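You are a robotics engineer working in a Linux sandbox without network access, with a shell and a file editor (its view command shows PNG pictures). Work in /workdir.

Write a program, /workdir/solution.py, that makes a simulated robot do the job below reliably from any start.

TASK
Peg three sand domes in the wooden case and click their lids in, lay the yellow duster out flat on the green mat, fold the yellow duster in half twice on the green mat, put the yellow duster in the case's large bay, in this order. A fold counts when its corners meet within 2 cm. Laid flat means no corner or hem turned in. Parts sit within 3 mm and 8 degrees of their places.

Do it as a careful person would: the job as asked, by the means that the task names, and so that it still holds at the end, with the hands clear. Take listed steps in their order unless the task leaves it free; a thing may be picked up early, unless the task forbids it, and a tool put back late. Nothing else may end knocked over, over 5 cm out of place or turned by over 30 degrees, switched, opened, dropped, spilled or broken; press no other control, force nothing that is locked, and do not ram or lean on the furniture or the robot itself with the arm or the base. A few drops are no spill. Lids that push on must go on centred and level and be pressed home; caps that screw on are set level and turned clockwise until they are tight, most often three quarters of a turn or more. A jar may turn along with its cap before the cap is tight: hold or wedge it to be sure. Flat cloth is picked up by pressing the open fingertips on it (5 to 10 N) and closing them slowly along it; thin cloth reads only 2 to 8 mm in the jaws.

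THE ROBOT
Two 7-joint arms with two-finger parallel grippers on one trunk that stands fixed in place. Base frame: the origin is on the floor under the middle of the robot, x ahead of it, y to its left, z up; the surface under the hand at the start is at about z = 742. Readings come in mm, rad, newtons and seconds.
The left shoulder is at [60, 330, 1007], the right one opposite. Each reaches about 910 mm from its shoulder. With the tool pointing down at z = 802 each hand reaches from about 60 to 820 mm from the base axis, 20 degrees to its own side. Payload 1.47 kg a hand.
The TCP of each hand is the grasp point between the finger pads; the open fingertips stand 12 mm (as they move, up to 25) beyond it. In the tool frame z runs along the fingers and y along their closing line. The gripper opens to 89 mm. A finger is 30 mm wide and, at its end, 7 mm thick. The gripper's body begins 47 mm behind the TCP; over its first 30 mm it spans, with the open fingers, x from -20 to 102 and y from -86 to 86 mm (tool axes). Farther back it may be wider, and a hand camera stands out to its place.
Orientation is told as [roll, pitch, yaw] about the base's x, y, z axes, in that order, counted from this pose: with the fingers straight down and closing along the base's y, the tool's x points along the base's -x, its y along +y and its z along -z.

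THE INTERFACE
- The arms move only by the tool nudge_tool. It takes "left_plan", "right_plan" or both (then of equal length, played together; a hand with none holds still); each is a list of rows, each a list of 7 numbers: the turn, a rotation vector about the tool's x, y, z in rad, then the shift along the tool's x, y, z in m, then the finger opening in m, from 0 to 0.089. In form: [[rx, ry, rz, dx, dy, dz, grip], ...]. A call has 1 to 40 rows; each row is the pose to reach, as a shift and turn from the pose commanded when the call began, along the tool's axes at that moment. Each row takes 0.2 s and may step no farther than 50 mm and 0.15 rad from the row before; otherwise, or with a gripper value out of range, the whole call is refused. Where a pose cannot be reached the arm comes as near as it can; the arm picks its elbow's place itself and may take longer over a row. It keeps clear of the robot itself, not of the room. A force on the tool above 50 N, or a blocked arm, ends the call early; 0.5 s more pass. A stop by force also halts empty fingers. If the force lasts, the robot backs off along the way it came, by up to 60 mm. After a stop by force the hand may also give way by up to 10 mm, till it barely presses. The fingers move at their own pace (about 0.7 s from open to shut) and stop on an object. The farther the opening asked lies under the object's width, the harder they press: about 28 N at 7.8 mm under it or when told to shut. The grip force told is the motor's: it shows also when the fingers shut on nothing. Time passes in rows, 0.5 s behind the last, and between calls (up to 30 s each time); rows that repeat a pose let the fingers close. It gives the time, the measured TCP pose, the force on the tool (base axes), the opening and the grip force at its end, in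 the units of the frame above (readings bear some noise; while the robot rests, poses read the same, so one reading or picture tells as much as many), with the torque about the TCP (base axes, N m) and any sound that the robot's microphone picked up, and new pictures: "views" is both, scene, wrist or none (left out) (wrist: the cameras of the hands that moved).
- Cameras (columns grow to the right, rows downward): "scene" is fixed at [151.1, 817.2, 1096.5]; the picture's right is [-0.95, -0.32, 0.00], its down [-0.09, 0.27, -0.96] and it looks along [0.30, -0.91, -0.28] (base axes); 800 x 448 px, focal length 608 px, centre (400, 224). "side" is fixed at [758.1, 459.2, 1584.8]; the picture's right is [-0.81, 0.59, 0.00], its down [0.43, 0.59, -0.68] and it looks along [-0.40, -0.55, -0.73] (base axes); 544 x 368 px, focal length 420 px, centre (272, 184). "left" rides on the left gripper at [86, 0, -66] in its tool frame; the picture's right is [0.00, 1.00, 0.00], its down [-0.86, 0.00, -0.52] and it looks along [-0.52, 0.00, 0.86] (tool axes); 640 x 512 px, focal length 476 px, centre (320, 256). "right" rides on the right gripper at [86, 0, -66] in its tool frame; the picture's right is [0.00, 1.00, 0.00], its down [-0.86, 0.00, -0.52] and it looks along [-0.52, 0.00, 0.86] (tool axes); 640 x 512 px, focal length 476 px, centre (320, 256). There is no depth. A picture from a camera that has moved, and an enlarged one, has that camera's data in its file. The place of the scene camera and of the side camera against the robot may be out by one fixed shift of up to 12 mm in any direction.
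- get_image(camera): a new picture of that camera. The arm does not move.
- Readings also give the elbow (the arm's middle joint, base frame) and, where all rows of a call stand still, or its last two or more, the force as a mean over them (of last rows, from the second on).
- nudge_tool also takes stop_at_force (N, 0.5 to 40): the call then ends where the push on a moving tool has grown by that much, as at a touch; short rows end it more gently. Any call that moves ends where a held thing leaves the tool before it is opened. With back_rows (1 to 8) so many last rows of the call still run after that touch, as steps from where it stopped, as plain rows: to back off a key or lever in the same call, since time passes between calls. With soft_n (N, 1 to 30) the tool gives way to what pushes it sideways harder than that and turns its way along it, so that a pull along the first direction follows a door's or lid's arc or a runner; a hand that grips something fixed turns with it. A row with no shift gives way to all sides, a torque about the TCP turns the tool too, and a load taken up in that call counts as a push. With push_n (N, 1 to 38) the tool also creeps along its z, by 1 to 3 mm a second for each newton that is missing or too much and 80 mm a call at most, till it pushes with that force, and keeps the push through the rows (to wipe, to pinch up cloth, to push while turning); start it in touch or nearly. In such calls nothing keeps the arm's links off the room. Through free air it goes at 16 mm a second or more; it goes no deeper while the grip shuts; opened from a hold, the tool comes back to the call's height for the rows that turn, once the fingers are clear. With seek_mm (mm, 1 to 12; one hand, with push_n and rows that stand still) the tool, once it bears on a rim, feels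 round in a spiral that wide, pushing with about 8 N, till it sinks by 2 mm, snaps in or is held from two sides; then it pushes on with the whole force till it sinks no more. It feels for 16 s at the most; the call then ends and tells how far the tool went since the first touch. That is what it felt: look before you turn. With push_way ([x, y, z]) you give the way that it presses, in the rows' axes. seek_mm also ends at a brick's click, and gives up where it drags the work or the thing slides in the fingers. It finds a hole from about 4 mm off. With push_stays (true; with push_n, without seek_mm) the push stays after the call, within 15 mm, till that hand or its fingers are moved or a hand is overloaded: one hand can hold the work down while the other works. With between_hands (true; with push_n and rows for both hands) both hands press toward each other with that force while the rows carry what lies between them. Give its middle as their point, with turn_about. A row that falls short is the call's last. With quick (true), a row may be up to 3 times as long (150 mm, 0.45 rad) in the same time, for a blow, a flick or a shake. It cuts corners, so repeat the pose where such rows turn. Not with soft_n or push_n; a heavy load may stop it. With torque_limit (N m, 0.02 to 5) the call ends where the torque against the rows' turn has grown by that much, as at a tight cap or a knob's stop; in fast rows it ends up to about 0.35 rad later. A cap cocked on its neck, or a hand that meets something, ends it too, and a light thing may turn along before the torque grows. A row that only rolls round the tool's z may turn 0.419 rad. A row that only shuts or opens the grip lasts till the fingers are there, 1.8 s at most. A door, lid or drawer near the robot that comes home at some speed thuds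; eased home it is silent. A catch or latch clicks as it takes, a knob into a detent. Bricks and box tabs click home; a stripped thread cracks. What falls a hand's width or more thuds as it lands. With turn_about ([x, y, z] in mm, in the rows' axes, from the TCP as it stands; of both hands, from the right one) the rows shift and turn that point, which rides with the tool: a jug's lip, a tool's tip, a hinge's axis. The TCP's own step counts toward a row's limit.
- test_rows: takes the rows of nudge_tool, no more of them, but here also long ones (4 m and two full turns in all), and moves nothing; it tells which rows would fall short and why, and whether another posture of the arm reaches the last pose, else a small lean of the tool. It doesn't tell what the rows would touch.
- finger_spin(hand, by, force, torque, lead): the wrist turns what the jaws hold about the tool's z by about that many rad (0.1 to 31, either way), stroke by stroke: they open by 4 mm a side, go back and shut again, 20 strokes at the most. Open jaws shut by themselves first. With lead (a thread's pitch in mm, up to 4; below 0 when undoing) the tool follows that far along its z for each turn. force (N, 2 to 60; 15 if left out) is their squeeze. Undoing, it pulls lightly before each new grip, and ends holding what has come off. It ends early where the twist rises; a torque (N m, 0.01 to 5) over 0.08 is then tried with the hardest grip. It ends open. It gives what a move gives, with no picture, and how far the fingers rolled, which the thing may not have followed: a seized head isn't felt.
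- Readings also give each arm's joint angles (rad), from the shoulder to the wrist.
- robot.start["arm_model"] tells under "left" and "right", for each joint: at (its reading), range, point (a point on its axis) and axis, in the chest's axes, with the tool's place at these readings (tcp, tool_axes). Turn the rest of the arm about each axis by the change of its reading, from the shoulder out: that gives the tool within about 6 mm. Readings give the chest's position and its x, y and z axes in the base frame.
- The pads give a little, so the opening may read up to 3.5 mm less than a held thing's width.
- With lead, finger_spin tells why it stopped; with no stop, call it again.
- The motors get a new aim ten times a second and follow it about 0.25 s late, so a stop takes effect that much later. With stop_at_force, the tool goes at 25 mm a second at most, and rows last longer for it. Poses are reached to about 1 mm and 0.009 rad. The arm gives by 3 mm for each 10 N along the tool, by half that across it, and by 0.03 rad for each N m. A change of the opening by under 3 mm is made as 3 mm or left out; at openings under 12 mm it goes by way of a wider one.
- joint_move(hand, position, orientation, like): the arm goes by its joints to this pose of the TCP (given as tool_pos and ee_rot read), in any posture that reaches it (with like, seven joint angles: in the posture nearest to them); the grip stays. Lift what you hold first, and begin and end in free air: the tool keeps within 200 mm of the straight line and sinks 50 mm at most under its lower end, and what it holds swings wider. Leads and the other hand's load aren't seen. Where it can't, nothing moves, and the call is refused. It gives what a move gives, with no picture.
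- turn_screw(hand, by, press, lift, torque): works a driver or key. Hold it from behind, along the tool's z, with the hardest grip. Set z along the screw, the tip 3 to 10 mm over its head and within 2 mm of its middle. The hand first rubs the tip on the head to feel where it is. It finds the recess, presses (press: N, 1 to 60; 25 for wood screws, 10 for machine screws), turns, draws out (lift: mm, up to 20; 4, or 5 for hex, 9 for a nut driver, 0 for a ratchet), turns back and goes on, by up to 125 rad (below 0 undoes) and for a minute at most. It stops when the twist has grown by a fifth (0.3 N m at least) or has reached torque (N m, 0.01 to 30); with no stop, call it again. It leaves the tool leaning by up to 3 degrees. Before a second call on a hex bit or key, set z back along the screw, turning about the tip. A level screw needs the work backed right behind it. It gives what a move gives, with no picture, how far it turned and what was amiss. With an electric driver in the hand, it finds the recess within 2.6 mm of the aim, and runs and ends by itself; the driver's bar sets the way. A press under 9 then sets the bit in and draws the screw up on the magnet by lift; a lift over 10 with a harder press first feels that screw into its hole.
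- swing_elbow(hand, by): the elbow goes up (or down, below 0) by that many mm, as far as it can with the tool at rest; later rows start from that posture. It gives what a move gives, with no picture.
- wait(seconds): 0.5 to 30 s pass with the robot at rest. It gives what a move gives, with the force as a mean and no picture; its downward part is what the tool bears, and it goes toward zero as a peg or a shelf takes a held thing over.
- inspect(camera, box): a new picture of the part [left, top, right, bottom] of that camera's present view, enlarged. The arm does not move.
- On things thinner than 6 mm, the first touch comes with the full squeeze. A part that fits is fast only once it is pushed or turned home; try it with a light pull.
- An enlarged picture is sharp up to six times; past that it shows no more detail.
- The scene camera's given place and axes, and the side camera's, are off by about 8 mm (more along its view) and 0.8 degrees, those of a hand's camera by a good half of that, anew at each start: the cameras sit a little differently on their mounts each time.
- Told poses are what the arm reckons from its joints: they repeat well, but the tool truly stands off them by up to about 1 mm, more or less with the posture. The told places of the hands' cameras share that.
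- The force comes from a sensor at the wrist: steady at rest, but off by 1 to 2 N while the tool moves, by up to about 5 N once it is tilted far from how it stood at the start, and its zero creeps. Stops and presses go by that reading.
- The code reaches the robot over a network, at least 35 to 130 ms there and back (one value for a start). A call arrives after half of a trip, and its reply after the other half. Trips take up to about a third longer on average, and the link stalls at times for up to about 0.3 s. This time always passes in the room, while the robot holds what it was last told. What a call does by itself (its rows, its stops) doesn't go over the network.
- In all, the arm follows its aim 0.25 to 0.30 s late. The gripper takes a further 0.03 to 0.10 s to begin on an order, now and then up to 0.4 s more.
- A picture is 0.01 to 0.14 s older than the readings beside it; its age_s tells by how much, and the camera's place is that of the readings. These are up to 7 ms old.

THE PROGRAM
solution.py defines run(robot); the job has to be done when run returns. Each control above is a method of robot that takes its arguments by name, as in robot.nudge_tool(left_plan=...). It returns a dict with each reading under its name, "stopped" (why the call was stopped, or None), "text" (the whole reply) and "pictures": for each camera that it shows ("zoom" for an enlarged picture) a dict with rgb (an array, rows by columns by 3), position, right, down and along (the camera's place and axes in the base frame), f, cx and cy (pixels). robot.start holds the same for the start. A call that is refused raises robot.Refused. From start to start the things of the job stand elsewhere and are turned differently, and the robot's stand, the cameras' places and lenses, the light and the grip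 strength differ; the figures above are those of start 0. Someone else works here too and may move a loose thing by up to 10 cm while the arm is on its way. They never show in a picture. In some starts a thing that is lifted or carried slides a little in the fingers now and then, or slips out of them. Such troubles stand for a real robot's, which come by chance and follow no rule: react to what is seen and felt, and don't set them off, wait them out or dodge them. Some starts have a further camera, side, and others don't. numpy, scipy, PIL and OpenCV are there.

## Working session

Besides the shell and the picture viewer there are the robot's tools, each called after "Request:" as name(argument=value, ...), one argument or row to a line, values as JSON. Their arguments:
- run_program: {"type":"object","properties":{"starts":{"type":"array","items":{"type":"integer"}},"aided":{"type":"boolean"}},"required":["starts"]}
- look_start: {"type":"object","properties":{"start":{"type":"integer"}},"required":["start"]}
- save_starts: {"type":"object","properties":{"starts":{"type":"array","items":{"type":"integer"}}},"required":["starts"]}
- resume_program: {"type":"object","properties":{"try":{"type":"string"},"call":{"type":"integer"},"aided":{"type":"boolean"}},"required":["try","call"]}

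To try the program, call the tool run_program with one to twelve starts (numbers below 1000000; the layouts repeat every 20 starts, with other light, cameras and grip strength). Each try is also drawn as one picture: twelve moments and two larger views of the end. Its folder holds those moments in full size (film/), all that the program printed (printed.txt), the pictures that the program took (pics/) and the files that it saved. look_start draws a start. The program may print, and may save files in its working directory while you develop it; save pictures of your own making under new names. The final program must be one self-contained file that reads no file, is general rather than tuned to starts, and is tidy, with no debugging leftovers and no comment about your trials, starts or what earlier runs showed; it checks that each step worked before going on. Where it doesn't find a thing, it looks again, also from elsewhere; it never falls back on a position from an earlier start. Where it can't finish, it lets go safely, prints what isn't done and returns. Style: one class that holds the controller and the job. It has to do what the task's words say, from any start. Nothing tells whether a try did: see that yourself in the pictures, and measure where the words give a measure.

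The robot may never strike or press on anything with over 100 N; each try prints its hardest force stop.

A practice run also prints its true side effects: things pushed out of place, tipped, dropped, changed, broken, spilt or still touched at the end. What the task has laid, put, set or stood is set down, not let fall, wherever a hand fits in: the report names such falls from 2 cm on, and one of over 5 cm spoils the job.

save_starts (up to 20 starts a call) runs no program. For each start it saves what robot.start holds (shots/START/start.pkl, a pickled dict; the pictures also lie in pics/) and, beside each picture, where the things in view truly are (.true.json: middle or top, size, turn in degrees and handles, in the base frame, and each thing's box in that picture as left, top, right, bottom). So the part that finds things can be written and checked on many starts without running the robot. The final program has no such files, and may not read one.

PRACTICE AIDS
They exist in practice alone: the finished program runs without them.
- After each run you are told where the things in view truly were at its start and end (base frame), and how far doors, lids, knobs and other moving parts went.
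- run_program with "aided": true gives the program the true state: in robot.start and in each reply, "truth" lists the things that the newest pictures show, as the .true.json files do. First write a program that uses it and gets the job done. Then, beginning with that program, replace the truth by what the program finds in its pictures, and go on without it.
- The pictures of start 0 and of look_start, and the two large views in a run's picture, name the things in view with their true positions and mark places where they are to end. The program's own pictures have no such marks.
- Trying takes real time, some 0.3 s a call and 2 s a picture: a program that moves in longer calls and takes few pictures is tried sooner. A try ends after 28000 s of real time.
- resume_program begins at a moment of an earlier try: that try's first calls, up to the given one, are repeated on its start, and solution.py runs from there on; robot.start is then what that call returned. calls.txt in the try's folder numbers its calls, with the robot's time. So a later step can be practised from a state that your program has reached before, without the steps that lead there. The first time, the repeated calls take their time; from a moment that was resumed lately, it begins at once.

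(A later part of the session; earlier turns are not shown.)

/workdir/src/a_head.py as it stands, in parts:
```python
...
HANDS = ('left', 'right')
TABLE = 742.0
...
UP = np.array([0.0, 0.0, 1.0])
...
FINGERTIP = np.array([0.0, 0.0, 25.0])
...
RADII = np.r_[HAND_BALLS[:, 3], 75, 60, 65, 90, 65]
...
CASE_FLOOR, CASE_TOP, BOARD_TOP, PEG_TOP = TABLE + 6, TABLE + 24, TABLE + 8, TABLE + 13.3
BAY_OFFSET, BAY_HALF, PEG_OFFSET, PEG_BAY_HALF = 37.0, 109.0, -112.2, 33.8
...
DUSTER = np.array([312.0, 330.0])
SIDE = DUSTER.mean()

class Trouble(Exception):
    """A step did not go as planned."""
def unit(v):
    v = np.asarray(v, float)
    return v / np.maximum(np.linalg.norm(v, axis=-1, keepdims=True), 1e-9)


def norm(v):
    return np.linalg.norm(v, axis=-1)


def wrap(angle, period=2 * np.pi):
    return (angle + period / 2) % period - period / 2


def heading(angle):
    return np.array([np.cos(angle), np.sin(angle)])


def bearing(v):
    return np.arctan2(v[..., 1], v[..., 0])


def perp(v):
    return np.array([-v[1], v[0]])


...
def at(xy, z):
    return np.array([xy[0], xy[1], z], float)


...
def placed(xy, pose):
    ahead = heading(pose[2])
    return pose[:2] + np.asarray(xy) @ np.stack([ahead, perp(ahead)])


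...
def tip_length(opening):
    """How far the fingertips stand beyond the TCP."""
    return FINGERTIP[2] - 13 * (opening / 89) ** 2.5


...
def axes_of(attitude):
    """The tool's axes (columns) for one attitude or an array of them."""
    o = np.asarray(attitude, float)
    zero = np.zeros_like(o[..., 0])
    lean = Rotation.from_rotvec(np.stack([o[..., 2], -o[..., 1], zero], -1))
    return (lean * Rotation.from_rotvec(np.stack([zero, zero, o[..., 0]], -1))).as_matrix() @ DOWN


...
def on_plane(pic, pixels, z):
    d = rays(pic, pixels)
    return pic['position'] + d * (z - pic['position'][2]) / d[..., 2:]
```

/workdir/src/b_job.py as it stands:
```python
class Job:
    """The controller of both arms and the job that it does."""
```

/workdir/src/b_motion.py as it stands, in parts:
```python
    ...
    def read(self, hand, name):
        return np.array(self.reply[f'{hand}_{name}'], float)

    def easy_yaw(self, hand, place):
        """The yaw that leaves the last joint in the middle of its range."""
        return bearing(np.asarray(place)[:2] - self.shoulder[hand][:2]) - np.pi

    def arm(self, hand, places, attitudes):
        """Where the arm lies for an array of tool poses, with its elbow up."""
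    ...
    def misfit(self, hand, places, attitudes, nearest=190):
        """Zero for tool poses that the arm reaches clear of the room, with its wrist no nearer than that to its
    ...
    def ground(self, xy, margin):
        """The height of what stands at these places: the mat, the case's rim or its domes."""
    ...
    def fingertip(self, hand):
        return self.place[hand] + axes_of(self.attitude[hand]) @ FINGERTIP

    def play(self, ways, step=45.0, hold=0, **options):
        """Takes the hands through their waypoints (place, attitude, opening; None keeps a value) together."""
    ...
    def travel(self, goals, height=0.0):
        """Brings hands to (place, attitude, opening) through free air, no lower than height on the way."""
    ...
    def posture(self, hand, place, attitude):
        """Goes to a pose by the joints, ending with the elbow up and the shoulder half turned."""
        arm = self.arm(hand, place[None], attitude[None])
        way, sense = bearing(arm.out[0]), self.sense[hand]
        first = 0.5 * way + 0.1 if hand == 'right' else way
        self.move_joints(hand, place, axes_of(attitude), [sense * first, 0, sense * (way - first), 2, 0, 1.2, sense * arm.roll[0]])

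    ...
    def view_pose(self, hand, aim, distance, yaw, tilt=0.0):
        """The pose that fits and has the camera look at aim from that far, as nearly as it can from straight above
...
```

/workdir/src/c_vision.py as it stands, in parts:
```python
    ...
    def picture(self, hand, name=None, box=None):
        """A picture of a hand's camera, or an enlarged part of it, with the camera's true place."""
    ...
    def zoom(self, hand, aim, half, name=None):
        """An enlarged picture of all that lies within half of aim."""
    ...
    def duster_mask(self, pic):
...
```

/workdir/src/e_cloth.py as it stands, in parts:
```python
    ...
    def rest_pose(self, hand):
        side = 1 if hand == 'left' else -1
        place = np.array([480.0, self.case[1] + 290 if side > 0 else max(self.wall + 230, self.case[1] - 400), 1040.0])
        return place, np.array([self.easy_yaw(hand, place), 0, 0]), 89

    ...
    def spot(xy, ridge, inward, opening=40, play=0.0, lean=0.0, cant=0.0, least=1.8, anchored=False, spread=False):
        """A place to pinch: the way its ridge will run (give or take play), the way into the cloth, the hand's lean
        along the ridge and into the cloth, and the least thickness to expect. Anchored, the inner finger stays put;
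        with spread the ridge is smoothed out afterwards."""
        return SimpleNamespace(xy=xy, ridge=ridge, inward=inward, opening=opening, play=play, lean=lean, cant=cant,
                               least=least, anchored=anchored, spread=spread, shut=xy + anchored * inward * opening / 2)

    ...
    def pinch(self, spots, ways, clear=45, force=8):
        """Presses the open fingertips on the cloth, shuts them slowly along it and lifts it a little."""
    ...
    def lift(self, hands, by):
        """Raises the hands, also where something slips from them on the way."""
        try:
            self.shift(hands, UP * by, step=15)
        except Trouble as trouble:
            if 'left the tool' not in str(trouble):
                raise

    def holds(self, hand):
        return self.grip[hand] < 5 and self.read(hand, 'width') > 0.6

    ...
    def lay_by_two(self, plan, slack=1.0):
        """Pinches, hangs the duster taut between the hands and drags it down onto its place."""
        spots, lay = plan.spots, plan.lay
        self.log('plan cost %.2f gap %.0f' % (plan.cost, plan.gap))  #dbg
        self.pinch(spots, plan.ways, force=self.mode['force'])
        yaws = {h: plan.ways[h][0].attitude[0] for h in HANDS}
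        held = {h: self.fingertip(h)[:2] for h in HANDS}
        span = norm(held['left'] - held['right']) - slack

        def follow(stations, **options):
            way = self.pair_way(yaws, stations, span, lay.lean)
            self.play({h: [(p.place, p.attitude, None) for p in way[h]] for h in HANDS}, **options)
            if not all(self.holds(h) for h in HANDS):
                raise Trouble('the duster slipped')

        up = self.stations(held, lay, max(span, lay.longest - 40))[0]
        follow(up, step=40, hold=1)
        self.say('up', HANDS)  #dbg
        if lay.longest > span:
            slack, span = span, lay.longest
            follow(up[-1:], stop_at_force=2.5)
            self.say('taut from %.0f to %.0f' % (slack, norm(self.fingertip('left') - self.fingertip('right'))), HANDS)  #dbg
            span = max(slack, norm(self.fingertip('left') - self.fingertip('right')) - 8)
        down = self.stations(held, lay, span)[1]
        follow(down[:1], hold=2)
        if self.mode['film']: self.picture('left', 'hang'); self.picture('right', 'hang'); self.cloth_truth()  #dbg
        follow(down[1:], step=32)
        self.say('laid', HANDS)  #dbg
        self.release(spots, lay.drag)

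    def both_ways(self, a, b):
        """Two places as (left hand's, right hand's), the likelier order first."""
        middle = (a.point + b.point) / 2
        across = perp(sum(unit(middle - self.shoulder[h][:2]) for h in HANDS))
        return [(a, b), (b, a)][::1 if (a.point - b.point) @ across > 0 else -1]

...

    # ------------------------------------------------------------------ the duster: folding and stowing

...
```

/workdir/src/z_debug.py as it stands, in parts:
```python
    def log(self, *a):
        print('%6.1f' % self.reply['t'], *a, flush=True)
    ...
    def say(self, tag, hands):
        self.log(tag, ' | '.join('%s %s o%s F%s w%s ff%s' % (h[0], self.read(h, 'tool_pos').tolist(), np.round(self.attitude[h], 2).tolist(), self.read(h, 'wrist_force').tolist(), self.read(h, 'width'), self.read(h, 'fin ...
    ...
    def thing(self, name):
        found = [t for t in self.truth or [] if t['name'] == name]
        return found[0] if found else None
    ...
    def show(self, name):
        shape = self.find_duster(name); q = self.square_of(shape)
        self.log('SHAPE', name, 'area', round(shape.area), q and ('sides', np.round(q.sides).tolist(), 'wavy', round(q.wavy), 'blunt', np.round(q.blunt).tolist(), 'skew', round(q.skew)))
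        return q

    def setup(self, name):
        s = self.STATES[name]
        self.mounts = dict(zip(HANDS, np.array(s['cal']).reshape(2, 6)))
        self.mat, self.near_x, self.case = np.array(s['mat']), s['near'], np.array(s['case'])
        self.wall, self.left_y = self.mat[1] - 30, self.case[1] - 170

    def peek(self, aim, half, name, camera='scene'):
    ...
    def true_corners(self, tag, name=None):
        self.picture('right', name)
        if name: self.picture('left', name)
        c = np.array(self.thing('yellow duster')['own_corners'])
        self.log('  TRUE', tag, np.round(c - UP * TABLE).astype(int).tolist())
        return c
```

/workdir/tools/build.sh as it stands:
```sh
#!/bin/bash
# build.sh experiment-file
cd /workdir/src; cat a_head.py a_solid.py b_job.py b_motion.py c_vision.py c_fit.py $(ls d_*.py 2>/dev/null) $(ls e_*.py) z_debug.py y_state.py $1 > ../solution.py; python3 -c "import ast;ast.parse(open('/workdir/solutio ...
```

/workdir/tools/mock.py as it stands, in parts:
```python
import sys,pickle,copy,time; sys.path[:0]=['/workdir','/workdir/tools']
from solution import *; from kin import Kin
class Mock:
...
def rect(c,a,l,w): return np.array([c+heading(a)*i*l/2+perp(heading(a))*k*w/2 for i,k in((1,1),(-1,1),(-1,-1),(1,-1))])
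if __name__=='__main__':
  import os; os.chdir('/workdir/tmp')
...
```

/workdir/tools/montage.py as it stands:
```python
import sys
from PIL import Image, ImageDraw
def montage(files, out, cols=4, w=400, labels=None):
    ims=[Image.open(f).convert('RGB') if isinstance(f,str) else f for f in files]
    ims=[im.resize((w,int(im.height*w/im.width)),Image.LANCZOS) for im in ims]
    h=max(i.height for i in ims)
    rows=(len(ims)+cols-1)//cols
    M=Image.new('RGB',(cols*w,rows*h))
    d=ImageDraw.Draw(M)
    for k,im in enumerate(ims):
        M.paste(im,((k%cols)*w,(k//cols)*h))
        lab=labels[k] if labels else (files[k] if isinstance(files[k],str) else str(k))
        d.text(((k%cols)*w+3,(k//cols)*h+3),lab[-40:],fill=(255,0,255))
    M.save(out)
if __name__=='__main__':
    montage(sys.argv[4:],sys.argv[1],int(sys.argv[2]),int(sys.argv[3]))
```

Request:
resume_program(
  try="021_start33",
  call=65,
  aided=true,
)

```text
start 33: the program ran to its end; ended at 157 s after 36 calls; force stops 0; side effects: none; picture: runs/022_start33/film.png
truly, at the start (base frame, mm): collared sand dome middle [369.0, 291.0, 768.0], turned 6.0 degrees; collared sand dome middle [368.0, 217.0, 768.0], turned -101.0 degrees; collared sand dome middle [553.0, 291.0, 768.0], turned 117.0 degrees; cast lid middle [561.0, 212.0, 749.0], turned 26.0 degrees; cast lid middle [471.0, 174.0, 748.0], turned -125.0 degrees; cast lid middle [434.0, 319.0, 748.0], turned 56.0 degrees; yellow duster middle [544.0, -340.0, 763.0], its own corners [[526.0, -365.0, 743.0], [427.0, -418.0, 757.0], [511.0, -357.0, 796.0], [676.0, -335.0, 744.0]], 28% lying open; green mat top [691.0, 10.0, 742.0], turned -90.0 degrees; case's large bay top [527.0, 50.0, 748.0], turned -90.0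 degrees; dome board middle [455.0, 250.0, 746.0], turned -90.0 degrees; wooden case middle [490.0, 50.0, 754.0], turned -90.0 degrees
truly, at the end (base frame, mm): collared sand dome middle [369.0, 291.0, 768.0], turned 6.0 degrees; collared sand dome middle [368.0, 217.0, 768.0], turned -101.0 degrees; collared sand dome middle [553.0, 291.0, 768.0], turned 117.0 degrees; cast lid middle [561.0, 212.0, 749.0], turned 26.0 degrees; cast lid middle [471.0, 174.0, 748.0], turned -125.0 degrees; cast lid middle [434.0, 319.0, 748.0], turned 56.0 degrees; yellow duster middle [571.0, -342.0, 745.0], its own corners [[650.0, -511.0, 743.0], [642.0, -503.0, 745.0], [645.0, -181.0, 747.0], [651.0, -175.0, 744.0]], 52% lying open; green mat top [691.0, 10.0, 742.0], turned -90.0 degrees; case's large bay top [527.0, 50.0, 748.0], turned -90.0 degrees; dome board middle [455.0, 250.0, 746.0], turned -90.0 degrees; wooden case middle [490.0, 50.0, 754.0], turned -90.0 degrees
real 82
```

```bash
cd /workdir; cut -c1-230 runs/022_start33/log.txt; cd runs/022_start33; python3 ../../tools/montage.py ../../tmp/a.png 6 330 $(ls p*.png | grep -v flat)
```

```text
 125.8 PIC p01_flat_right
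 125.8   TRUE corners [[688, -514, 743], [376, -509, 746], [376, -180, 748], [687, -178, 744]] open 1.0 top 751.0 dist [312, 329, 311, 336, 457, 454]
 125.8 SHAPE flat area 103665 ('sides', [313.0, 334.0, 312.0, 330.0], 'wavy', 4, 'blunt', [1.0, 2.0, 2.0, 5.0], 'skew', 8)
 125.8   TRUE before [[688, -514, 1], [376, -509, 4], [376, -180, 6], [687, -178, 2]]
 131.4 press l [385.8, -194.2, 767.7] o[-4.71, 0.04, -0.0] F[-1.8, 2.6, 8.7] w30.1 ff0.9 | r [387.0, -488.4, 767.7] o[-4.71, 0.04, 0.0] F[-2.2, 1.1, 9.3] w30.8 ff0.9
 135.0 shut l [394.3, -193.5, 768.0] o[-4.71, 0.05, -0.0] F[0.1, 0.1, 2.3] w2.1 ff19.5 | r [395.0, -487.9, 769.0] o[-4.71, 0.04, 0.0] F[-0.4, 0.4, 0.0] w2.1 ff20.0
 136.1 lifted l [394.8, -192.9, 791.5] o[-4.71, 0.04, 0.0] F[0.0, 0.1, -0.3] w2.1 ff19.4 | r [394.9, -488.1, 794.1] o[-4.71, 0.04, 0.0] F[-0.3, 0.4, -0.1] w2.1 ff19.7
 136.1 PIC p02_scooped_right
 136.1   TRUE scooped [[688, -515, 1], [396, -500, 38], [396, -180, 39], [687, -178, 2]]
 139.2 PIC p05_apex_right
 139.2   TRUE apex [[650, -511, 1], [426, -499, 158], [426, -180, 161], [651, -175, 2]]
 139.2 span 295.0684533499263 far 300.00263669761404
 143.5 PIC p08_near_right
 143.5   TRUE near [[650, -511, 1], [613, -502, 40], [612, -180, 44], [651, -175, 2]]
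 146.0 end l [624.0, -189.2, 779.1] o[-4.71, 0.2, -0.25] F[-1.0, -0.3, 0.9] w2.1 ff19.9 | r [627.9, -490.2, 776.3] o[-4.71, 0.0, 0.0] F[-0.6, 0.4, 0.2] w2.1 ff20.0
 146.0 PIC p11_end_right
 146.0   TRUE end [[650, -511, 1], [628, -502, 20], [627, -179, 24], [651, -175, 2]]
 148.6 PIC p14_open_right
 148.6   TRUE open [[650, -511, 1], [642, -503, 3], [645, -181, 5], [651, -175, 2]]
 151.0 short left 6.7 0.003 ['left hand out of reach, approached as far as the arm can: row 3 (row 3: the arm is stretched; short ']
 151.0 PIC p17_swept_right
 151.0   TRUE swept [[650, -511, 1], [642, -503, 3], [645, -181, 5], [651, -175, 2]]
 156.4 PIC p20_fold1_right
 156.4   TRUE corners [[650, -511, 743], [642, -503, 745], [645, -181, 747], [651, -175, 744]] open 0.52 top 758.0 dist [11, 322, 9, 336, 330, 328]
 156.4 SHAPE fold1 area 52822 ('sides', [158.0, 331.0, 157.0, 336.0], 'wavy', 4, 'blunt', [1.0, 2.0, 1.0, 1.0], 'skew', 1)
```

View /workdir/tmp/a.png

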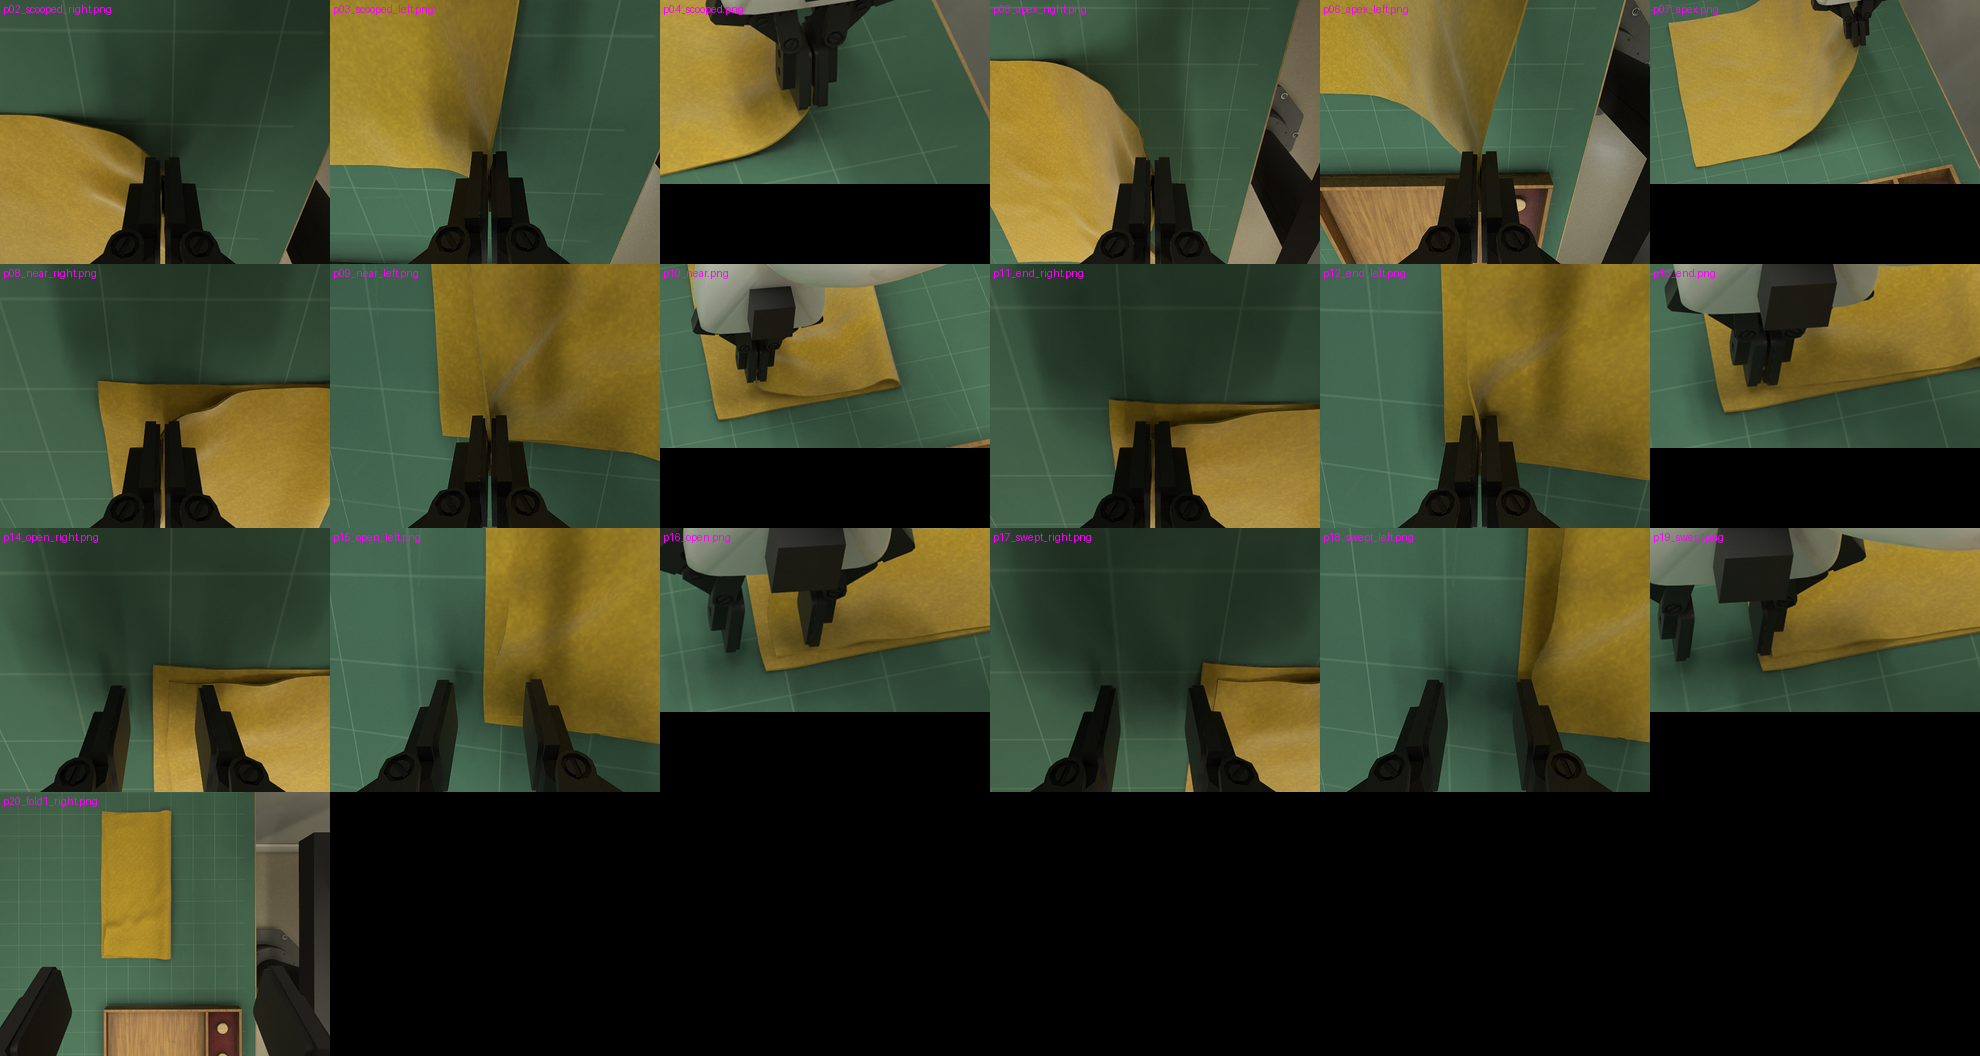

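```bash
cd /workdir; cat > tools/foldgeo.py <<'E'
import sys; sys.path[:0]=['/workdir','/workdir/tools']
from mock import *
def options(j,h,tips,along,leans=np.arange(-9,10)*0.1):
    easy=j.easy_yaw(h,tips[0]); out=[]
    yaws=easy+wrap(bearing(along)-easy,np.pi)+np.pi*np.array([0,1,-1])
    att=np.array([[y,*(l*along)] for y in yaws for l in leans]); L=np.tile(leans,3)
    A=np.repeat(att,len(tips),0); T=np.tile(tips,(len(att),1)); ax=axes_of(A)
    P=T-ax@FINGERTIP+UP*15*abs(ax[:,2,:1])
    lack=j.misfit(h,P,A).reshape(len(att),-1).max(1); balls=j.arm(h,P,A).balls.reshape(len(att),len(tips),-1,3)
    ok=lack<3
    return att[ok],L[ok],balls[ok]
def plan(j,a,b,inward,length,inset=18):
    res=[]
    for l,r in ((a,b),(b,a)):
      across=unit(l-r)
      for shift in (0,40,80,120,160):
        O=[]
        for h,p,s in (('left',l,1),('right',r,-1)):
            p=p-s*across*inset
            tips=np.array([at(p+inward*18,TABLE),at(p+inward*(length/2-shift),TABLE+length/2-10),at(p+inward*(length*.75-shift),TABLE+length/4),at(p+inward*(length-shift-15),TABLE+9),at(p+inward*(length-shift+5),TABLE+50)])
            O.append(options(j,h,tips,across))
        if not len(O[0][0]) or not len(O[1][0]): continue
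        gap=(norm(O[0][2][:,None,:,:,None]-O[1][2][None,:,:,None])-RADII[:,None]-RADII).min((2,3,4))
        cost=O[0][1][:,None]**2+O[1][1][None]**2+np.maximum(15-gap,0)/20
        i,k=np.unravel_index(cost.argmin(),cost.shape)
        res.append((round(cost[i,k]+shift/1000,2),'LR' if l is a else 'RL',shift,round(O[0][1][i],1),round(O[1][1][k],1),round(gap[i,k])))
    return min(res) if res else None
if __name__=='__main__':
  for k in range(20):
    m=Mock(k); j=Job(m); m.job=j
    c=j.thing('wooden case')['centre']; x0=max(c[0]-166,330+0.5*max(0,c[1]-70)); yl=c[1]-178
    j.case=np.r_[c[:2],0.]; j.mat=j.case[:2]-[191,660]; j.wall=j.mat[1]-30
    x0+=10; P=lambda *a:np.array(a,float)
    print(k,c[:2],'G1',plan(j,P(x0,yl),P(x0,yl-320),P(1,0),320),plan(j,P(x0+80,yl),P(x0+240,yl),P(0,-1),320),
      '| G2',plan(j,P(x0,yl),P(x0+320,yl),P(0,-1),320),plan(j,P(x0,yl),P(x0,yl-160),P(1,0),320))
E
python3 tools/foldgeo.py | sed 's/np.float64//g'
```

```text
0 [390.0, 50.0] G1 ((0.09), 'LR', 80, (-0.1), (0.0), 133) ((0.42), 'LR', 160, (-0.5), (0.1), 16) | G2 ((0.41), 'LR', 160, (-0.4), (-0.3), 15) ((0.09), 'LR', 80, (-0.1), (0.0), 27)
1 [390.0, 50.0] G1 ((0.09), 'LR', 80, (-0.1), (0.0), 133) ((0.42), 'LR', 160, (-0.5), (0.1), 16) | G2 ((0.41), 'LR', 160, (-0.4), (-0.3), 15) ((0.09), 'LR', 80, (-0.1), (0.0), 27)
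2 [390.0, 150.0] G1 ((0.05), 'LR', 40, (-0.1), (0.0), 133) ((0.67), 'LR', 160, (-0.4), (0.2), 9) | G2 ((0.29), 'LR', 120, (-0.4), (-0.1), 20) ((0.05), 'LR', 40, (-0.1), (0.0), 27)
3 [390.0, 150.0] G1 ((0.05), 'LR', 40, (-0.1), (0.0), 133) ((0.67), 'LR', 160, (-0.4), (0.2), 9) | G2 ((0.29), 'LR', 120, (-0.4), (-0.1), 20) ((0.05), 'LR', 40, (-0.1), (0.0), 27)
4 [390.0, 50.0] G1 ((0.09), 'LR', 80, (-0.1), (0.0), 133) ((0.42), 'LR', 160, (-0.5), (0.1), 16) | G2 ((0.41), 'LR', 160, (-0.4), (-0.3), 15) ((0.09), 'LR', 80, (-0.1), (0.0), 27)
5 [490.0, 150.0] G1 ((0.05), 'LR', 40, (-0.1), (0.0), 66) ((0.67), 'LR', 160, (-0.4), (0.2), 9) | G2 ((0.29), 'LR', 120, (-0.4), (-0.1), 20) ((0.05), 'LR', 40, (-0.1), (0.0), 27)
6 [440.0, 0.0] G1 ((0.13), 'LR', 120, (-0.1), (0.0), 133) ((0.8), 'LR', 160, (-0.8), (0.0), 41) | G2 ((1.1), 'LR', 160, (-0.5), (-0.3), 3) ((0.13), 'LR', 120, (-0.1), (0.0), 27)
7 [440.0, 100.0] G1 ((0.08), 'LR', 40, (-0.2), (0.0), 144) ((0.42), 'LR', 160, (-0.5), (0.1), 22) | G2 ((0.25), 'LR', 160, (-0.3), (0.0), 15) ((0.09), 'LR', 80, (-0.1), (0.0), 27)
8 [490.0, 150.0] G1 ((0.05), 'LR', 40, (-0.1), (0.0), 66) ((0.67), 'LR', 160, (-0.4), (0.2), 9) | G2 ((0.29), 'LR', 120, (-0.4), (-0.1), 20) ((0.05), 'LR', 40, (-0.1), (0.0), 27)
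9 [390.0, 150.0] G1 ((0.05), 'LR', 40, (-0.1), (0.0), 133) ((0.67), 'LR', 160, (-0.4), (0.2), 9) | G2 ((0.29), 'LR', 120, (-0.4), (-0.1), 21) ((0.05), 'LR', 40, (-0.1), (0.0), 27)
10 [490.0, 150.0] G1 ((0.05), 'LR', 40, (-0.1), (0.0), 66) ((0.66), 'LR', 160, (-0.4), (0.2), 9) | G2 ((0.29), 'LR', 120, (-0.4), (-0.1), 21) ((0.05), 'LR', 40, (-0.1), (0.0), 27)
11 [540.0, 200.0] G1 ((0.05), 'LR', 40, (-0.1), (0.0), 66) ((2.42), 'LR', 120, (-0.3), (0.1), -29) | G2 ((0.73), 'LR', 160, (-0.3), (-0.3), 7) ((0.05), 'LR', 40, (-0.1), (0.0), 27)
12 [390.0, 150.0] G1 ((0.05), 'LR', 40, (-0.1), (0.0), 133) ((0.67), 'LR', 160, (-0.4), (0.2), 9) | G2 ((0.29), 'LR', 120, (-0.4), (-0.1), 20) ((0.05), 'LR', 40, (-0.1), (0.0), 27)
13 [490.0, 50.0] G1 ((0.09), 'LR', 80, (-0.1), (0.0), 133) ((0.42), 'LR', 160, (-0.5), (0.1), 16) | G2 ((0.41), 'LR', 160, (-0.4), (-0.3), 15) ((0.09), 'LR', 80, (-0.1), (0.0), 27)
14 [440.0, 200.0] G1 ((0.05), 'LR', 40, (-0.1), (0.0), 66) ((2.41), 'LR', 120, (-0.3), (0.1), -29) | G2 ((0.72), 'LR', 160, (-0.3), (-0.3), 7) ((0.05), 'LR', 40, (-0.1), (0.0), 27)
15 [540.0, 200.0] G1 ((0.05), 'LR', 40, (-0.1), (0.0), 66) ((2.42), 'LR', 120, (-0.3), (0.1), -29) | G2 ((0.73), 'LR', 160, (-0.3), (-0.3), 7) ((0.05), 'LR', 40, (-0.1), (0.0), 27)
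16 [490.0, 150.0] G1 ((0.05), 'LR', 40, (-0.1), (0.0), 133) ((0.67), 'LR', 160, (-0.4), (0.2), 9) | G2 ((0.29), 'LR', 120, (-0.4), (-0.1), 20) ((0.05), 'LR', 40, (-0.1), (0.0), 27)
17 [490.0, 50.0] G1 ((0.09), 'LR', 80, (-0.1), (0.0), 133) ((0.42), 'LR', 160, (-0.5), (0.1), 16) | G2 ((0.41), 'LR', 160, (-0.4), (-0.3), 15) ((0.09), 'LR', 80, (-0.1), (0.0), 27)
18 [540.0, 200.0] G1 ((0.05), 'LR', 40, (-0.1), (0.0), 66) ((2.42), 'LR', 120, (-0.3), (0.1), -29) | G2 ((0.73), 'LR', 160, (-0.3), (-0.3), 7) ((0.05), 'LR', 40, (-0.1), (0.0), 27)
19 [390.0, 50.0] G1 ((0.09), 'LR', 80, (-0.1), (0.0), 133) ((0.42), 'LR', 160, (-0.5), (0.1), 16) | G2 ((0.41), 'LR', 160, (-0.4), (-0.3), 15) ((0.09), 'LR', 80, (-0.1), (0.0), 27)
```

```bash
cd /workdir; cp src/e_cloth.py tmp/e_cloth_021.py; python3 - <<'E'
s=open('/workdir/src/e_cloth.py').read()
i=s.index('    # ------------------------------------------------------------------ the duster: folding and stowing')
open('/workdir/src/e_cloth.py','w').write(s[:i].rstrip('\n')+'\n')
E
cat > src/e_fold.py <<'E'

    # ------------------------------------------------------------------ the duster: folding and stowing

    def hem_of(self, square, way):
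        """The side of the folded or flat duster that faces this way, and the places where the hands take it."""
        k = int(np.argmax((square.corners + np.roll(square.corners, -1, 0)) @ way))
        corners = np.roll(square.corners, -k, 0)
        left, right = (end.point for end in self.both_ways(*(SimpleNamespace(point=p) for p in corners[:2]))[0])
        across = unit(left - right)
        return SimpleNamespace(ends={'left': left - across * INSET, 'right': right + across * INSET}, across=across,
                               inward=perp(unit(corners[1] - corners[0])), length=square.sides[1 - k % 2::2].mean())

    @staticmethod
    def pose_at(tip, attitude, opening=0):
        """The pose, or array of poses, with the fingertips' lowest edge at tip."""
        axes = axes_of(attitude)
        return SimpleNamespace(place=tip - axes[..., 2] * tip_length(opening) + UP * 15 * abs(axes[..., 2, :1]), attitude=attitude)

    def stance(self, tips, across, yaws=None, forward=(0,)):
        """The most upright attitudes in which both hands, their pads along across, pass through these fingertip places
        clear of each other and the room, and what they cost. They lean along their pads, or also forward by so much."""
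        choices = []
        for h in HANDS:
            near = yaws[h] if yaws else self.easy_yaw(h, tips[h][0])
            turns = near + wrap(bearing(across) - near, np.pi) + np.pi * np.array([0] if yaws else [0, 1, -1])
            attitudes = np.array([(yaw, *(lean * across + f * perp(across)))
                                  for yaw, lean, f in itertools.product(turns, np.arange(-14, 15) * 0.05, forward)])
            poses = self.pose_at(np.tile(tips[h], (len(attitudes), 1)), np.repeat(attitudes, len(tips[h]), 0))
            lack = self.misfit(h, poses.place, poses.attitude).reshape(len(attitudes), -1).max(1)
            balls = self.arm(h, poses.place, poses.attitude).balls.reshape(len(attitudes), len(tips[h]), -1, 3)
            cost = (attitudes[:, 1:] ** 2).sum(1) + lack / 15 + 0.01 * abs(attitudes[:, 0] - near)
            best = np.argsort(cost)[:40]
            choices.append((attitudes[best], cost[best], balls[best]))
        (left, left_cost, a), (right, right_cost, b) = choices
        gap = (norm(a[:, None, :, :, None] - b[None, :, :, None]) - RADII[:, None] - RADII).min((2, 3, 4))
        cost = left_cost[:, None] + right_cost + np.maximum(15 - gap, 0) / 30
        i, k = np.unravel_index(cost.argmin(), cost.shape)
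        return SimpleNamespace(cost=cost[i, k], gap=gap[i, k], attitudes={'left': left[i], 'right': right[k]})

    def scoop(self, hem, attitudes, layers, onward):
        """Takes a hem of so many layers by its faces: one finger pins it, the other sweeps its edge up from the mat."""
        opening, cant = self.mode['scoop'][layers]
        spots = {h: self.spot(hem.ends[h] + hem.inward * (opening / 2 - 5), bearing(hem.across), hem.inward, opening,
                              least=1.0, anchored=True, spread=True) for h in HANDS}
        self.pinch(spots, {h: [self.pose_at(at(spots[h].xy, TABLE), attitudes[h] + [0, *(cant * hem.inward)], opening)] + onward[h]
                           for h in HANDS})

    def carry(self, tips, attitudes, **options):
        """Takes what both hands hold through these fingertip places."""
        self.play({h: [(self.pose_at(tip, attitudes[h]).place, attitudes[h], None) for tip in tips[h]] for h in HANDS}, **options)
        if not all(self.holds(h) for h in HANDS):
            raise Trouble('the duster slipped')

    def drop_hem(self, onward):
        """Opens the leading fingers, so that the hem that stands in the jaws falls forward, and lifts the hands."""
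        self.play({h: [(self.place[h] + at(onward * w / 2, 0), None, w) for w in (14, 22, 30)] for h in HANDS}, hold=1)
        if self.mode['film']: self.true_corners('open', 'open')  #dbg
        self.shift(HANDS, at(onward * 8, 12), step=8)
        self.lift(HANDS, 40)

    def corner_near(self, hand, guess, onward, outward):
        """The corner of the lying duster that points these two ways, as this hand sees it; None if it does not."""
        pic = self.picture(hand, 'corner')
        mask = self.duster_mask(pic)
        if mask is None:
            return None
        pixels = max(cv2.findContours(mask, cv2.RETR_EXTERNAL, cv2.CHAIN_APPROX_NONE)[0], key=cv2.contourArea)[:, 0]
        axes = np.stack([onward, outward], 1)
        points = (on_plane(pic, pixels, TABLE + 2)[:, :2] - guess) @ axes
        points = points[(abs(points) < [55, 70]).all(1) & (pixels > 1).all(1) & (pixels < np.array(mask.shape[::-1]) - 2).all(1)]
        if len(points) < 40:
            return None
        back = points[points.sum(1).argmax()] - points
        edges = [points[(back[:, 1 - k] > 3) & (back[:, 1 - k] < 25) & (back[:, k] < 9), k] for k in (0, 1)]
        return guess + axes @ [np.median(edge) for edge in edges] if min(map(len, edges)) > 8 else None

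    def fold(self, square, way, layers):
        """Folds the side that faces this way onto the opposite one, which it first draws nearer as far as need be."""
        hem = self.hem_of(square, way)
        half = hem.length / 2
        arm = half - FLAP
        arc = [(-68, arm + 5), (0.15 * arm, 0.85 * arm), (0.52 * arm, 0.6 * arm), (arm - 15, 30), (arm, 7 + 2 * layers)]
        plans = []
        for crease in np.arange(half, -30, -20):
            tips = {h: np.array([at(end + hem.inward * 18, TABLE)] + [at(end + hem.inward * (crease + u), TABLE + z) for u, z in arc]
                                + [at(end + hem.inward * (crease + arm + 25), TABLE + 50)]) for h, end in hem.ends.items()}
            bulge = np.array([end + hem.inward * (crease - 20) for end in hem.ends.values()])
            if bulge[:, 0].min() > self.mat[0] and (self.ground(np.linspace(*bulge, 9), 0) == TABLE).all():
                stance = self.stance(tips, hem.across)
                plans.append((stance.cost + (half - crease) / 1500, stance, tips))
        cost, stance, tips = min(plans, key=lambda plan: plan[0], default=(np.inf, None, None))
        self.log('FOLD', layers, 'cost %.2f' % cost, stance, np.round(tips['left'][[0, 1, 5]]).tolist())  #dbg
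        if cost > 3:
            raise Trouble('the fold is out of reach')
        if self.mode['film']: self.true_corners('before')  #dbg
        self.scoop(hem, stance.attitudes, layers, {h: [self.pose_at(tip, stance.attitudes[h]) for tip in tips[h][1:]] for h in HANDS})
        if self.mode['film']: self.true_corners('scooped', 'scooped'); self.peek(self.fingertip('left'), 50, 'scooped')  #dbg
        self.carry({h: tips[h][1:4] for h in HANDS}, stance.attitudes, step=25, hold=1)
        outward = {'left': hem.across, 'right': -hem.across}
        guess = {h: tips[h][5, :2] + hem.inward * FLAP + outward[h] * INSET for h in HANDS}
        seen = {h: self.corner_near(h, guess[h], hem.inward, outward[h]) for h in HANDS}
        self.log('corners', {h: (np.round(guess[h]).tolist(), None if seen[h] is None else np.round(seen[h], 1).tolist()) for h in HANDS})  #dbg
        if self.mode['film']: self.true_corners('look')  #dbg
        off = {h: seen[h] - guess[h] for h in HANDS if seen[h] is not None}
        off = {h: off.get(h, sum(off.values(), np.zeros(2))) for h in HANDS}
        spare = (off['left'] - off['right']) @ hem.across
        off = {h: off[h] + outward[h] * (np.clip(spare, 0, 4) - spare) / 2 for h in HANDS}
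        self.carry({h: tips[h][4:6] + at(off[h], 0) for h in HANDS}, stance.attitudes, step=14, hold=1)
        self.say('end', HANDS)  #dbg
        if self.mode['film']: self.true_corners('end', 'end'); self.peek(self.fingertip('left'), 60, 'end')  #dbg
        self.drop_hem(hem.inward)
        return hem.inward

    def stow(self, square, way):
        """Hangs the folded duster by the hems that face this way, and lays it in the bay from the far wall on."""
        hem = self.hem_of(square, way)
        hanging = hem.length - FLAP
        up = {h: np.array([at(end + hem.inward * u, TABLE + z) for u, z in ((18, 0), (40, 70), (hanging - 40, hanging + 10), (hanging - 40, hanging + 60))])
              for h, end in hem.ends.items()}
        side = norm(hem.ends['left'] - hem.ends['right']) / 2
        far = BAY_OFFSET + BAY_HALF - 28
        down = {h: np.array([at(placed([far - u, s * side], self.case), CASE_FLOOR + z) for u, z in (
            (0, hanging + 54), (0, hanging + 8), (0.35 * hanging, 0.72 * hanging), (hanging - 30, 38), (hanging - 10, 15))])
                for h, s in zip(HANDS, (1, -1))}
        across = perp(heading(self.case[2]))
        taking = self.stance(up, hem.across)
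        yaws = {h: taking.attitudes[h][0] + wrap(bearing(across) - bearing(hem.across)) for h in HANDS}
        hang = self.stance({h: down[h][:3] for h in HANDS}, across, yaws, (0, -0.2, -0.4, -0.6))
        laying = self.stance({h: down[h][3:] for h in HANDS}, across, yaws)
        self.log('STOW', taking, hang, laying)  #dbg
        if self.mode['film']: self.true_corners('before')  #dbg
        self.scoop(hem, taking.attitudes, 4, {h: [self.pose_at(up[h][-1], taking.attitudes[h]), self.pose_at(down[h][0], hang.attitudes[h]),
                                                  self.pose_at(down[h][-1], laying.attitudes[h])] for h in HANDS})
        if self.mode['film']: self.true_corners('scooped', 'scooped'); self.peek(self.fingertip('left'), 50, 'scooped')  #dbg
        self.carry({h: up[h][1:] for h in HANDS}, taking.attitudes, step=25)
        if self.mode['film']: self.true_corners('up'); self.peek(self.fingertip('left') - UP * 80, 110, 'up')  #dbg
        self.carry({h: down[h][:1] for h in HANDS}, hang.attitudes, step=25, hold=4)
        self.carry({h: down[h][1:3] for h in HANDS}, hang.attitudes, step=15)
        if self.mode['film']: self.peek(self.fingertip('left') - UP * 50, 110, 'down')  #dbg
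        self.carry({h: down[h][3:] for h in HANDS}, laying.attitudes, step=15, hold=1)
        self.say('end', HANDS)  #dbg
        if self.mode['film']: self.true_corners('end', 'end'); self.peek(self.fingertip('left') + [60, 0, 0], 100, 'end')  #dbg
        self.drop_hem(-heading(self.case[2]))
E
sed -i 's/^SIDE = DUSTER.mean()/SIDE = DUSTER.mean()\nINSET, FLAP = 18.0, 15.0/' src/a_head.py
cat > src/x_run.py <<'E'


def run(robot):
    import traceback, io, contextlib
    if 'arm_model' not in robot.start:
        print('no model', list(robot.start)); robot.start['arm_model'] = Job.MODEL
    job = Job(robot)
    with open('log.txt', 'w') as f, contextlib.redirect_stdout(f):
        try:
            job.test()
        except Exception:
            print(traceback.format_exc())
    print('real %.0f' % (time.time() - job.t0))
E
sed -i 's/y_state.py \$1 >/y_state.py $1 x_run.py >/' tools/build.sh
cat >> src/z_debug.py <<'E'

    def gaps(self, tag):
        d = self.thing('yellow duster')
        if d:
            c = np.array(d['own_corners']); dist = norm(c[:, None] - c)
            self.log('GAPS', tag, np.round(c - [*c[:, :2].mean(0), TABLE]).astype(int).tolist(), 'near', np.round(np.sort(dist, 1)[:, 1]).tolist(), 'max %.0f' % dist.max())

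    def fold_test(self, square, stage=0):
        way = np.array([0.0, 1.0])
        if stage < 1:
            self.fold(square, way, 1)
            square = self.show('fold1'); self.gaps('fold1')
        if stage < 2:
            self.fold(square, np.array([-1.0, 0]), 2)
            square = self.show('fold2'); self.gaps('fold2')
            self.zoom('right', at(square.centre, TABLE), 110, 'zoom2')
        self.stow(square, np.array([1.0, 0]))
        self.travel({'left': (*self.view_pose('left', at(self.case[:2] + [37, 0], TABLE), 400, -1.5 * np.pi), 89), 'right': self.rest_pose('right')}, 860)
        self.picture('left', 'bay'); self.gaps('bay')
E
cat > src/x_scoop.py <<'E'

    def test(self):
        self.setup('021_start33')
        self.mode = dict(film=True, force=8, tuck=5, scoop={1: (30, 0.04), 2: (34, 0.08), 4: (38, 0.12)})
        self.fold_test(self.show('flat'))
E
tools/build.sh x_scoop.py
cat > tools/mockfold.py <<'E'
import sys; sys.path[:0]=['/workdir','/workdir/tools']
from mock import *
import os; os.chdir('/workdir/tmp')
for k in map(int,sys.argv[1:]):
    m=Mock(k); j=Job(m); m.job=j; j.say=lambda *a:None; j.keep=lambda *a:None; j.cloth_truth=lambda:None; j.gaps=lambda *a:None; j.zoom=lambda *a:None
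    c=j.thing('wooden case')['centre']; x0=max(c[0]-166,330+0.5*max(0,c[1]-70)); yl=c[1]-170; o=np.array([x0,yl])
    j.case=np.r_[c[:2],0.]; j.mat=j.case[:2]-[191,660]; j.wall=j.mat[1]-30; j.near_x=x0; j.left_y=yl
    j.mode=dict(film=False, force=8, tuck=5, scoop={1: (30, 0.04), 2: (34, 0.08), 4: (38, 0.12)})
    print('=====',k,c); j.posture('left',*j.rest_pose('left')[:2]); j.posture('right',*j.rest_pose('right')[:2]); t=time.time()
    dx=float(os.environ.get('DX',20))
    j.corner_near=lambda *a:None
    m.polys=[rect(o+[dx+156,-173],0,312,330)]; j.fold(j.show('flat'),np.array([0,1.]),1)
    y=j.fingertip('left')[1]+8
    m.polys=[rect([x0+dx+156,y+82],0,312,165)]; j.fold(j.show('f1'),np.array([-1.,0]),2)
    x=j.fingertip('left')[0]-8
    m.polys=[rect([x-78,y+82],0,158,165)]; j.fold_test(j.show('f2'),2)
    print('cpu',time.time()-t,'margin',m.marg)
E
python3 tools/mockfold.py 0 6 15 13 2>&1 | grep -v SHAPE | cut -c1-420 | sed 's/np.float64//g; s/namespace//g; s/array//g; s/attitudes=//g; s/  */ /g'
```

```text
===== 0 [390.0, 50.0, 754.0]
 2.3 FOLD 1 cost 4.15 (cost=(4.03368182759008), gap=(9.96443965710543), {'left': ([-3.14159265e+00, 7.00000000e-01, 1.03996154e-09]), 'right': ([-3.14159265e+00, 1.50000000e-01, 2.22848902e-10])}) [[644.0, -144.0, 742.0], [644.0, -44.0, 898.0], [644.0, -264.0, 751.0]]
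Traceback (most recent call last):
 File "/workdir/tools/mockfold.py", line 12, in <module>
 m.polys=[rect(o+[dx+156,-173],0,312,330)]; j.fold(j.show('flat'),np.([0,1.]),1)
 ~~~~~~^^^^^^^^^^^^^^^^^^^^^^^^^^^^^^^^^^^
 File "/workdir/solution.py", line 1724, in fold
 raise Trouble('the fold is out of reach')
solution.Trouble: the fold is out of reach
```

```bash
cd /workdir; python3 - <<'E'
p='/workdir/src/e_fold.py'; s=open(p).read()
s=s.replace("""        left, right = (end.point for end in self.both_ways(*(SimpleNamespace(point=p) for p in corners[:2]))[0])
""","""        left, right = sorted(corners[:2], key=lambda corner: corner[0] - corner[1])
""")
s=s.replace("self.log('FOLD', layers, 'cost %.2f' % cost, stance, np.round","self.log('FOLD', layers, self.brief(stance), np.round")
s=s.replace("self.log('STOW', taking, hang, laying)","self.log('STOW', *map(self.brief, (taking, hang, laying)))")
open(p,'w').write(s)
open('/workdir/src/z_debug.py','a').write('''
    def brief(self, s):
        return s and 'cost %.2f gap %.0f %s' % (s.cost, s.gap, [np.round(a, 2).tolist() for a in s.attitudes.values()])
''')
E
tools/build.sh x_scoop.py; python3 tools/mockfold.py 0 6 15 13 2 2>&1 | grep -v -E "SHAPE|corners" | cut -c1-320
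```

```text
===== 0 [390.0, 50.0, 754.0]
   2.3 FOLD 1 cost 0.17 gap 14 [[-3.14, 0.35, 0.0], [-3.14, 0.05, 0.0]] [[367.0, -144.0, 742.0], [367.0, -44.0, 898.0], [367.0, -264.0, 751.0]]
  21.7 FOLD 2 cost 0.05 gap 20 [[-1.57, -0.0, -0.05], [-4.71, 0.0, 0.0]] [[367.0, -131.0, 742.0], [357.0, -131.0, 888.0], [567.0, -131.0, 753.0]]
  21.7 elbow left -2 [17. 36.]
  21.7    joints off [-0.0, 0.0, 0.0, -0.0, -0.0, 0.0, 0.0]
  24.2 elbow left -3 [17. 35.]
  24.2    joints off [-0.0, -0.0, 0.0, -0.0, 0.0, 0.0, -0.0]
  40.7 STOW cost 0.04 gap 20 [[-1.57, -0.0, 0.0], [-4.71, -0.0, 0.05]] cost 0.00 gap 20 [[-1.57, -0.0, 0.0], [-4.71, -0.0, 0.05]] cost 0.00 gap 20 [[-1.57, -0.0, 0.0], [-4.71, -0.0, 0.05]]
cpu 2.3912546634674072 margin 272.8000365974055
===== 6 [440.0, 0.0, 754.0]
   2.3 FOLD 1 cost 0.48 gap 9 [[-3.14, 0.45, -0.0], [-3.14, 0.25, -0.0]] [[367.0, -194.0, 742.0], [367.0, -94.0, 898.0], [367.0, -314.0, 751.0]]
   4.8 elbow left -5 [17. 24.]
   4.8    joints off [0.0, 0.0, -0.0, -0.0, -0.0, 0.0, -0.0]
  21.7 FOLD 2 cost 0.06 gap 47 [[-1.57, -0.0, -0.15], [-4.71, 0.0, 0.0]] [[367.0, -181.0, 742.0], [337.0, -181.0, 888.0], [547.0, -181.0, 753.0]]
  40.7 STOW cost 0.04 gap 20 [[-1.57, 0.0, -0.05], [-4.71, -0.0, 0.0]] cost 0.00 gap 20 [[-1.57, -0.0, 0.0], [-4.71, -0.0, 0.05]] cost 0.00 gap 20 [[-1.57, -0.0, 0.0], [-4.71, -0.0, 0.05]]
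   MISFIT left 21 [ 552. -180.  791.] [-1.57 -0.12 -0.05] span [646.] bend [1.37] roll [-2.31] wall [0.] {}
   MISFIT left 20 [ 552. -180.  771.] [-1.57 -0.12 -0.05] span [645.] bend [1.32] roll [-2.3] wall [0.] {'push_n': 8}
   MISFIT left 17 [ 548. -180.  771.] [-1.57 -0.12 -0.05] span [642.] bend [1.29] roll [-2.3] wall [0.] {'push_n': 8}
   MISFIT left 12 [ 539. -180.  803.] [-1.57 -0.12 -0.05] span [637.] bend [1.3] roll [-2.31] wall [0.] {}
cpu 2.271674633026123 margin 319.923226535742
===== 15 [540.0, 200.0, 754.0]
   2.3 FOLD 1 cost 0.75 gap -1 [[-3.14, 0.3, -0.0], [-3.14, 0.35, -0.0]] [[432.0, 5.0, 742.0], [432.0, 66.0, 898.0], [431.0, -153.0, 751.0]]
   4.8 elbow right 2 [10. 41.]
   4.8    joints off [0.0, 0.0, 0.0, -0.0, 0.0, 0.0, -0.0]
   GAP -13 [ 424. -176.  860.] [ 700. -176.  860.] {'quick': True}
  21.5 FOLD 2 cost 0.05 gap 33 [[-1.57, 0.0, -0.1], [-4.71, -0.0, 0.0]] [[432.0, -20.0, 742.0], [443.0, -20.0, 889.0], [652.0, -20.0, 753.0]]
  40.5 STOW cost 0.04 gap 20 [[-1.57, 0.0, 0.0], [-4.71, 0.0, 0.05]] cost 0.13 gap 60 [[-1.57, -0.0, 0.0], [-4.71, 0.2, 0.3]] cost 0.00 gap 20 [[-1.57, -0.0, 0.0], [-4.71, -0.0, 0.05]]
   MISFIT left 18 [657. -20. 790.] [-1.57 -0.12  0.  ] span [643.] bend [1.39] roll [-2.07] wall [0.] {}
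   MISFIT left 17 [657. -20. 770.] [-1.57 -0.12  0.  ] span [642.] bend [1.35] roll [-2.06] wall [0.] {'push_n': 8}
   MISFIT left 14 [653. -20. 771.] [-1.57 -0.12  0.  ] span [639.] bend [1.32] roll [-2.07] wall [0.] {'push_n': 8}
cpu 2.3138034343719482 margin 162.98631838448887
===== 13 [490.0, 50.0, 754.0]
   2.3 FOLD 1 cost 0.18 gap 14 [[-3.14, 0.35, 0.0], [-3.14, 0.05, 0.0]] [[367.0, -144.0, 742.0], [367.0, -44.0, 898.0], [367.0, -264.0, 751.0]]
  21.7 FOLD 2 cost 0.05 gap 20 [[-1.57, -0.0, -0.05], [-4.71, 0.0, 0.0]] [[367.0, -131.0, 742.0], [357.0, -131.0, 888.0], [567.0, -131.0, 753.0]]
  21.7 elbow left -2 [17. 36.]
  21.7    joints off [-0.0, 0.0, 0.0, -0.0, -0.0, 0.0, 0.0]
  24.2 elbow left -3 [17. 35.]
  24.2    joints off [-0.0, -0.0, 0.0, -0.0, 0.0, 0.0, -0.0]
  40.7 STOW cost 0.04 gap 20 [[-1.57, -0.0, 0.0], [-4.71, -0.0, 0.05]] cost 0.00 gap 20 [[-1.57, -0.0, 0.0], [-4.71, -0.0, 0.05]] cost 0.00 gap 20 [[-1.57, -0.0, 0.0], [-4.71, -0.0, 0.05]]
cpu 2.2705459594726562 margin 272.8642701899899
===== 2 [390.0, 150.0, 754.0]
   2.3 FOLD 1 cost 0.27 gap 14 [[-3.14, 0.4, 0.0], [-3.14, 0.15, 0.0]] [[407.0, -45.0, 742.0], [407.0, 15.0, 897.0], [407.0, -203.0, 751.0]]
  21.5 FOLD 2 cost 0.05 gap 20 [[-1.57, -0.0, -0.05], [-4.71, 0.0, 0.0]] [[407.0, -71.0, 742.0], [397.0, -71.0, 889.0], [607.0, -71.0, 753.0]]
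  40.5 STOW cost 0.04 gap 19 [[-1.57, -0.0, 0.0], [-4.71, -0.0, 0.05]] cost 0.00 gap 19 [[-1.57, -0.0, 0.0], [-4.71, -0.0, 0.05]] cost 0.00 gap 19 [[-1.57, -0.0, 0.0], [-4.71, -0.0, 0.05]]
cpu 2.220792293548584 margin 182.20527592569522
```

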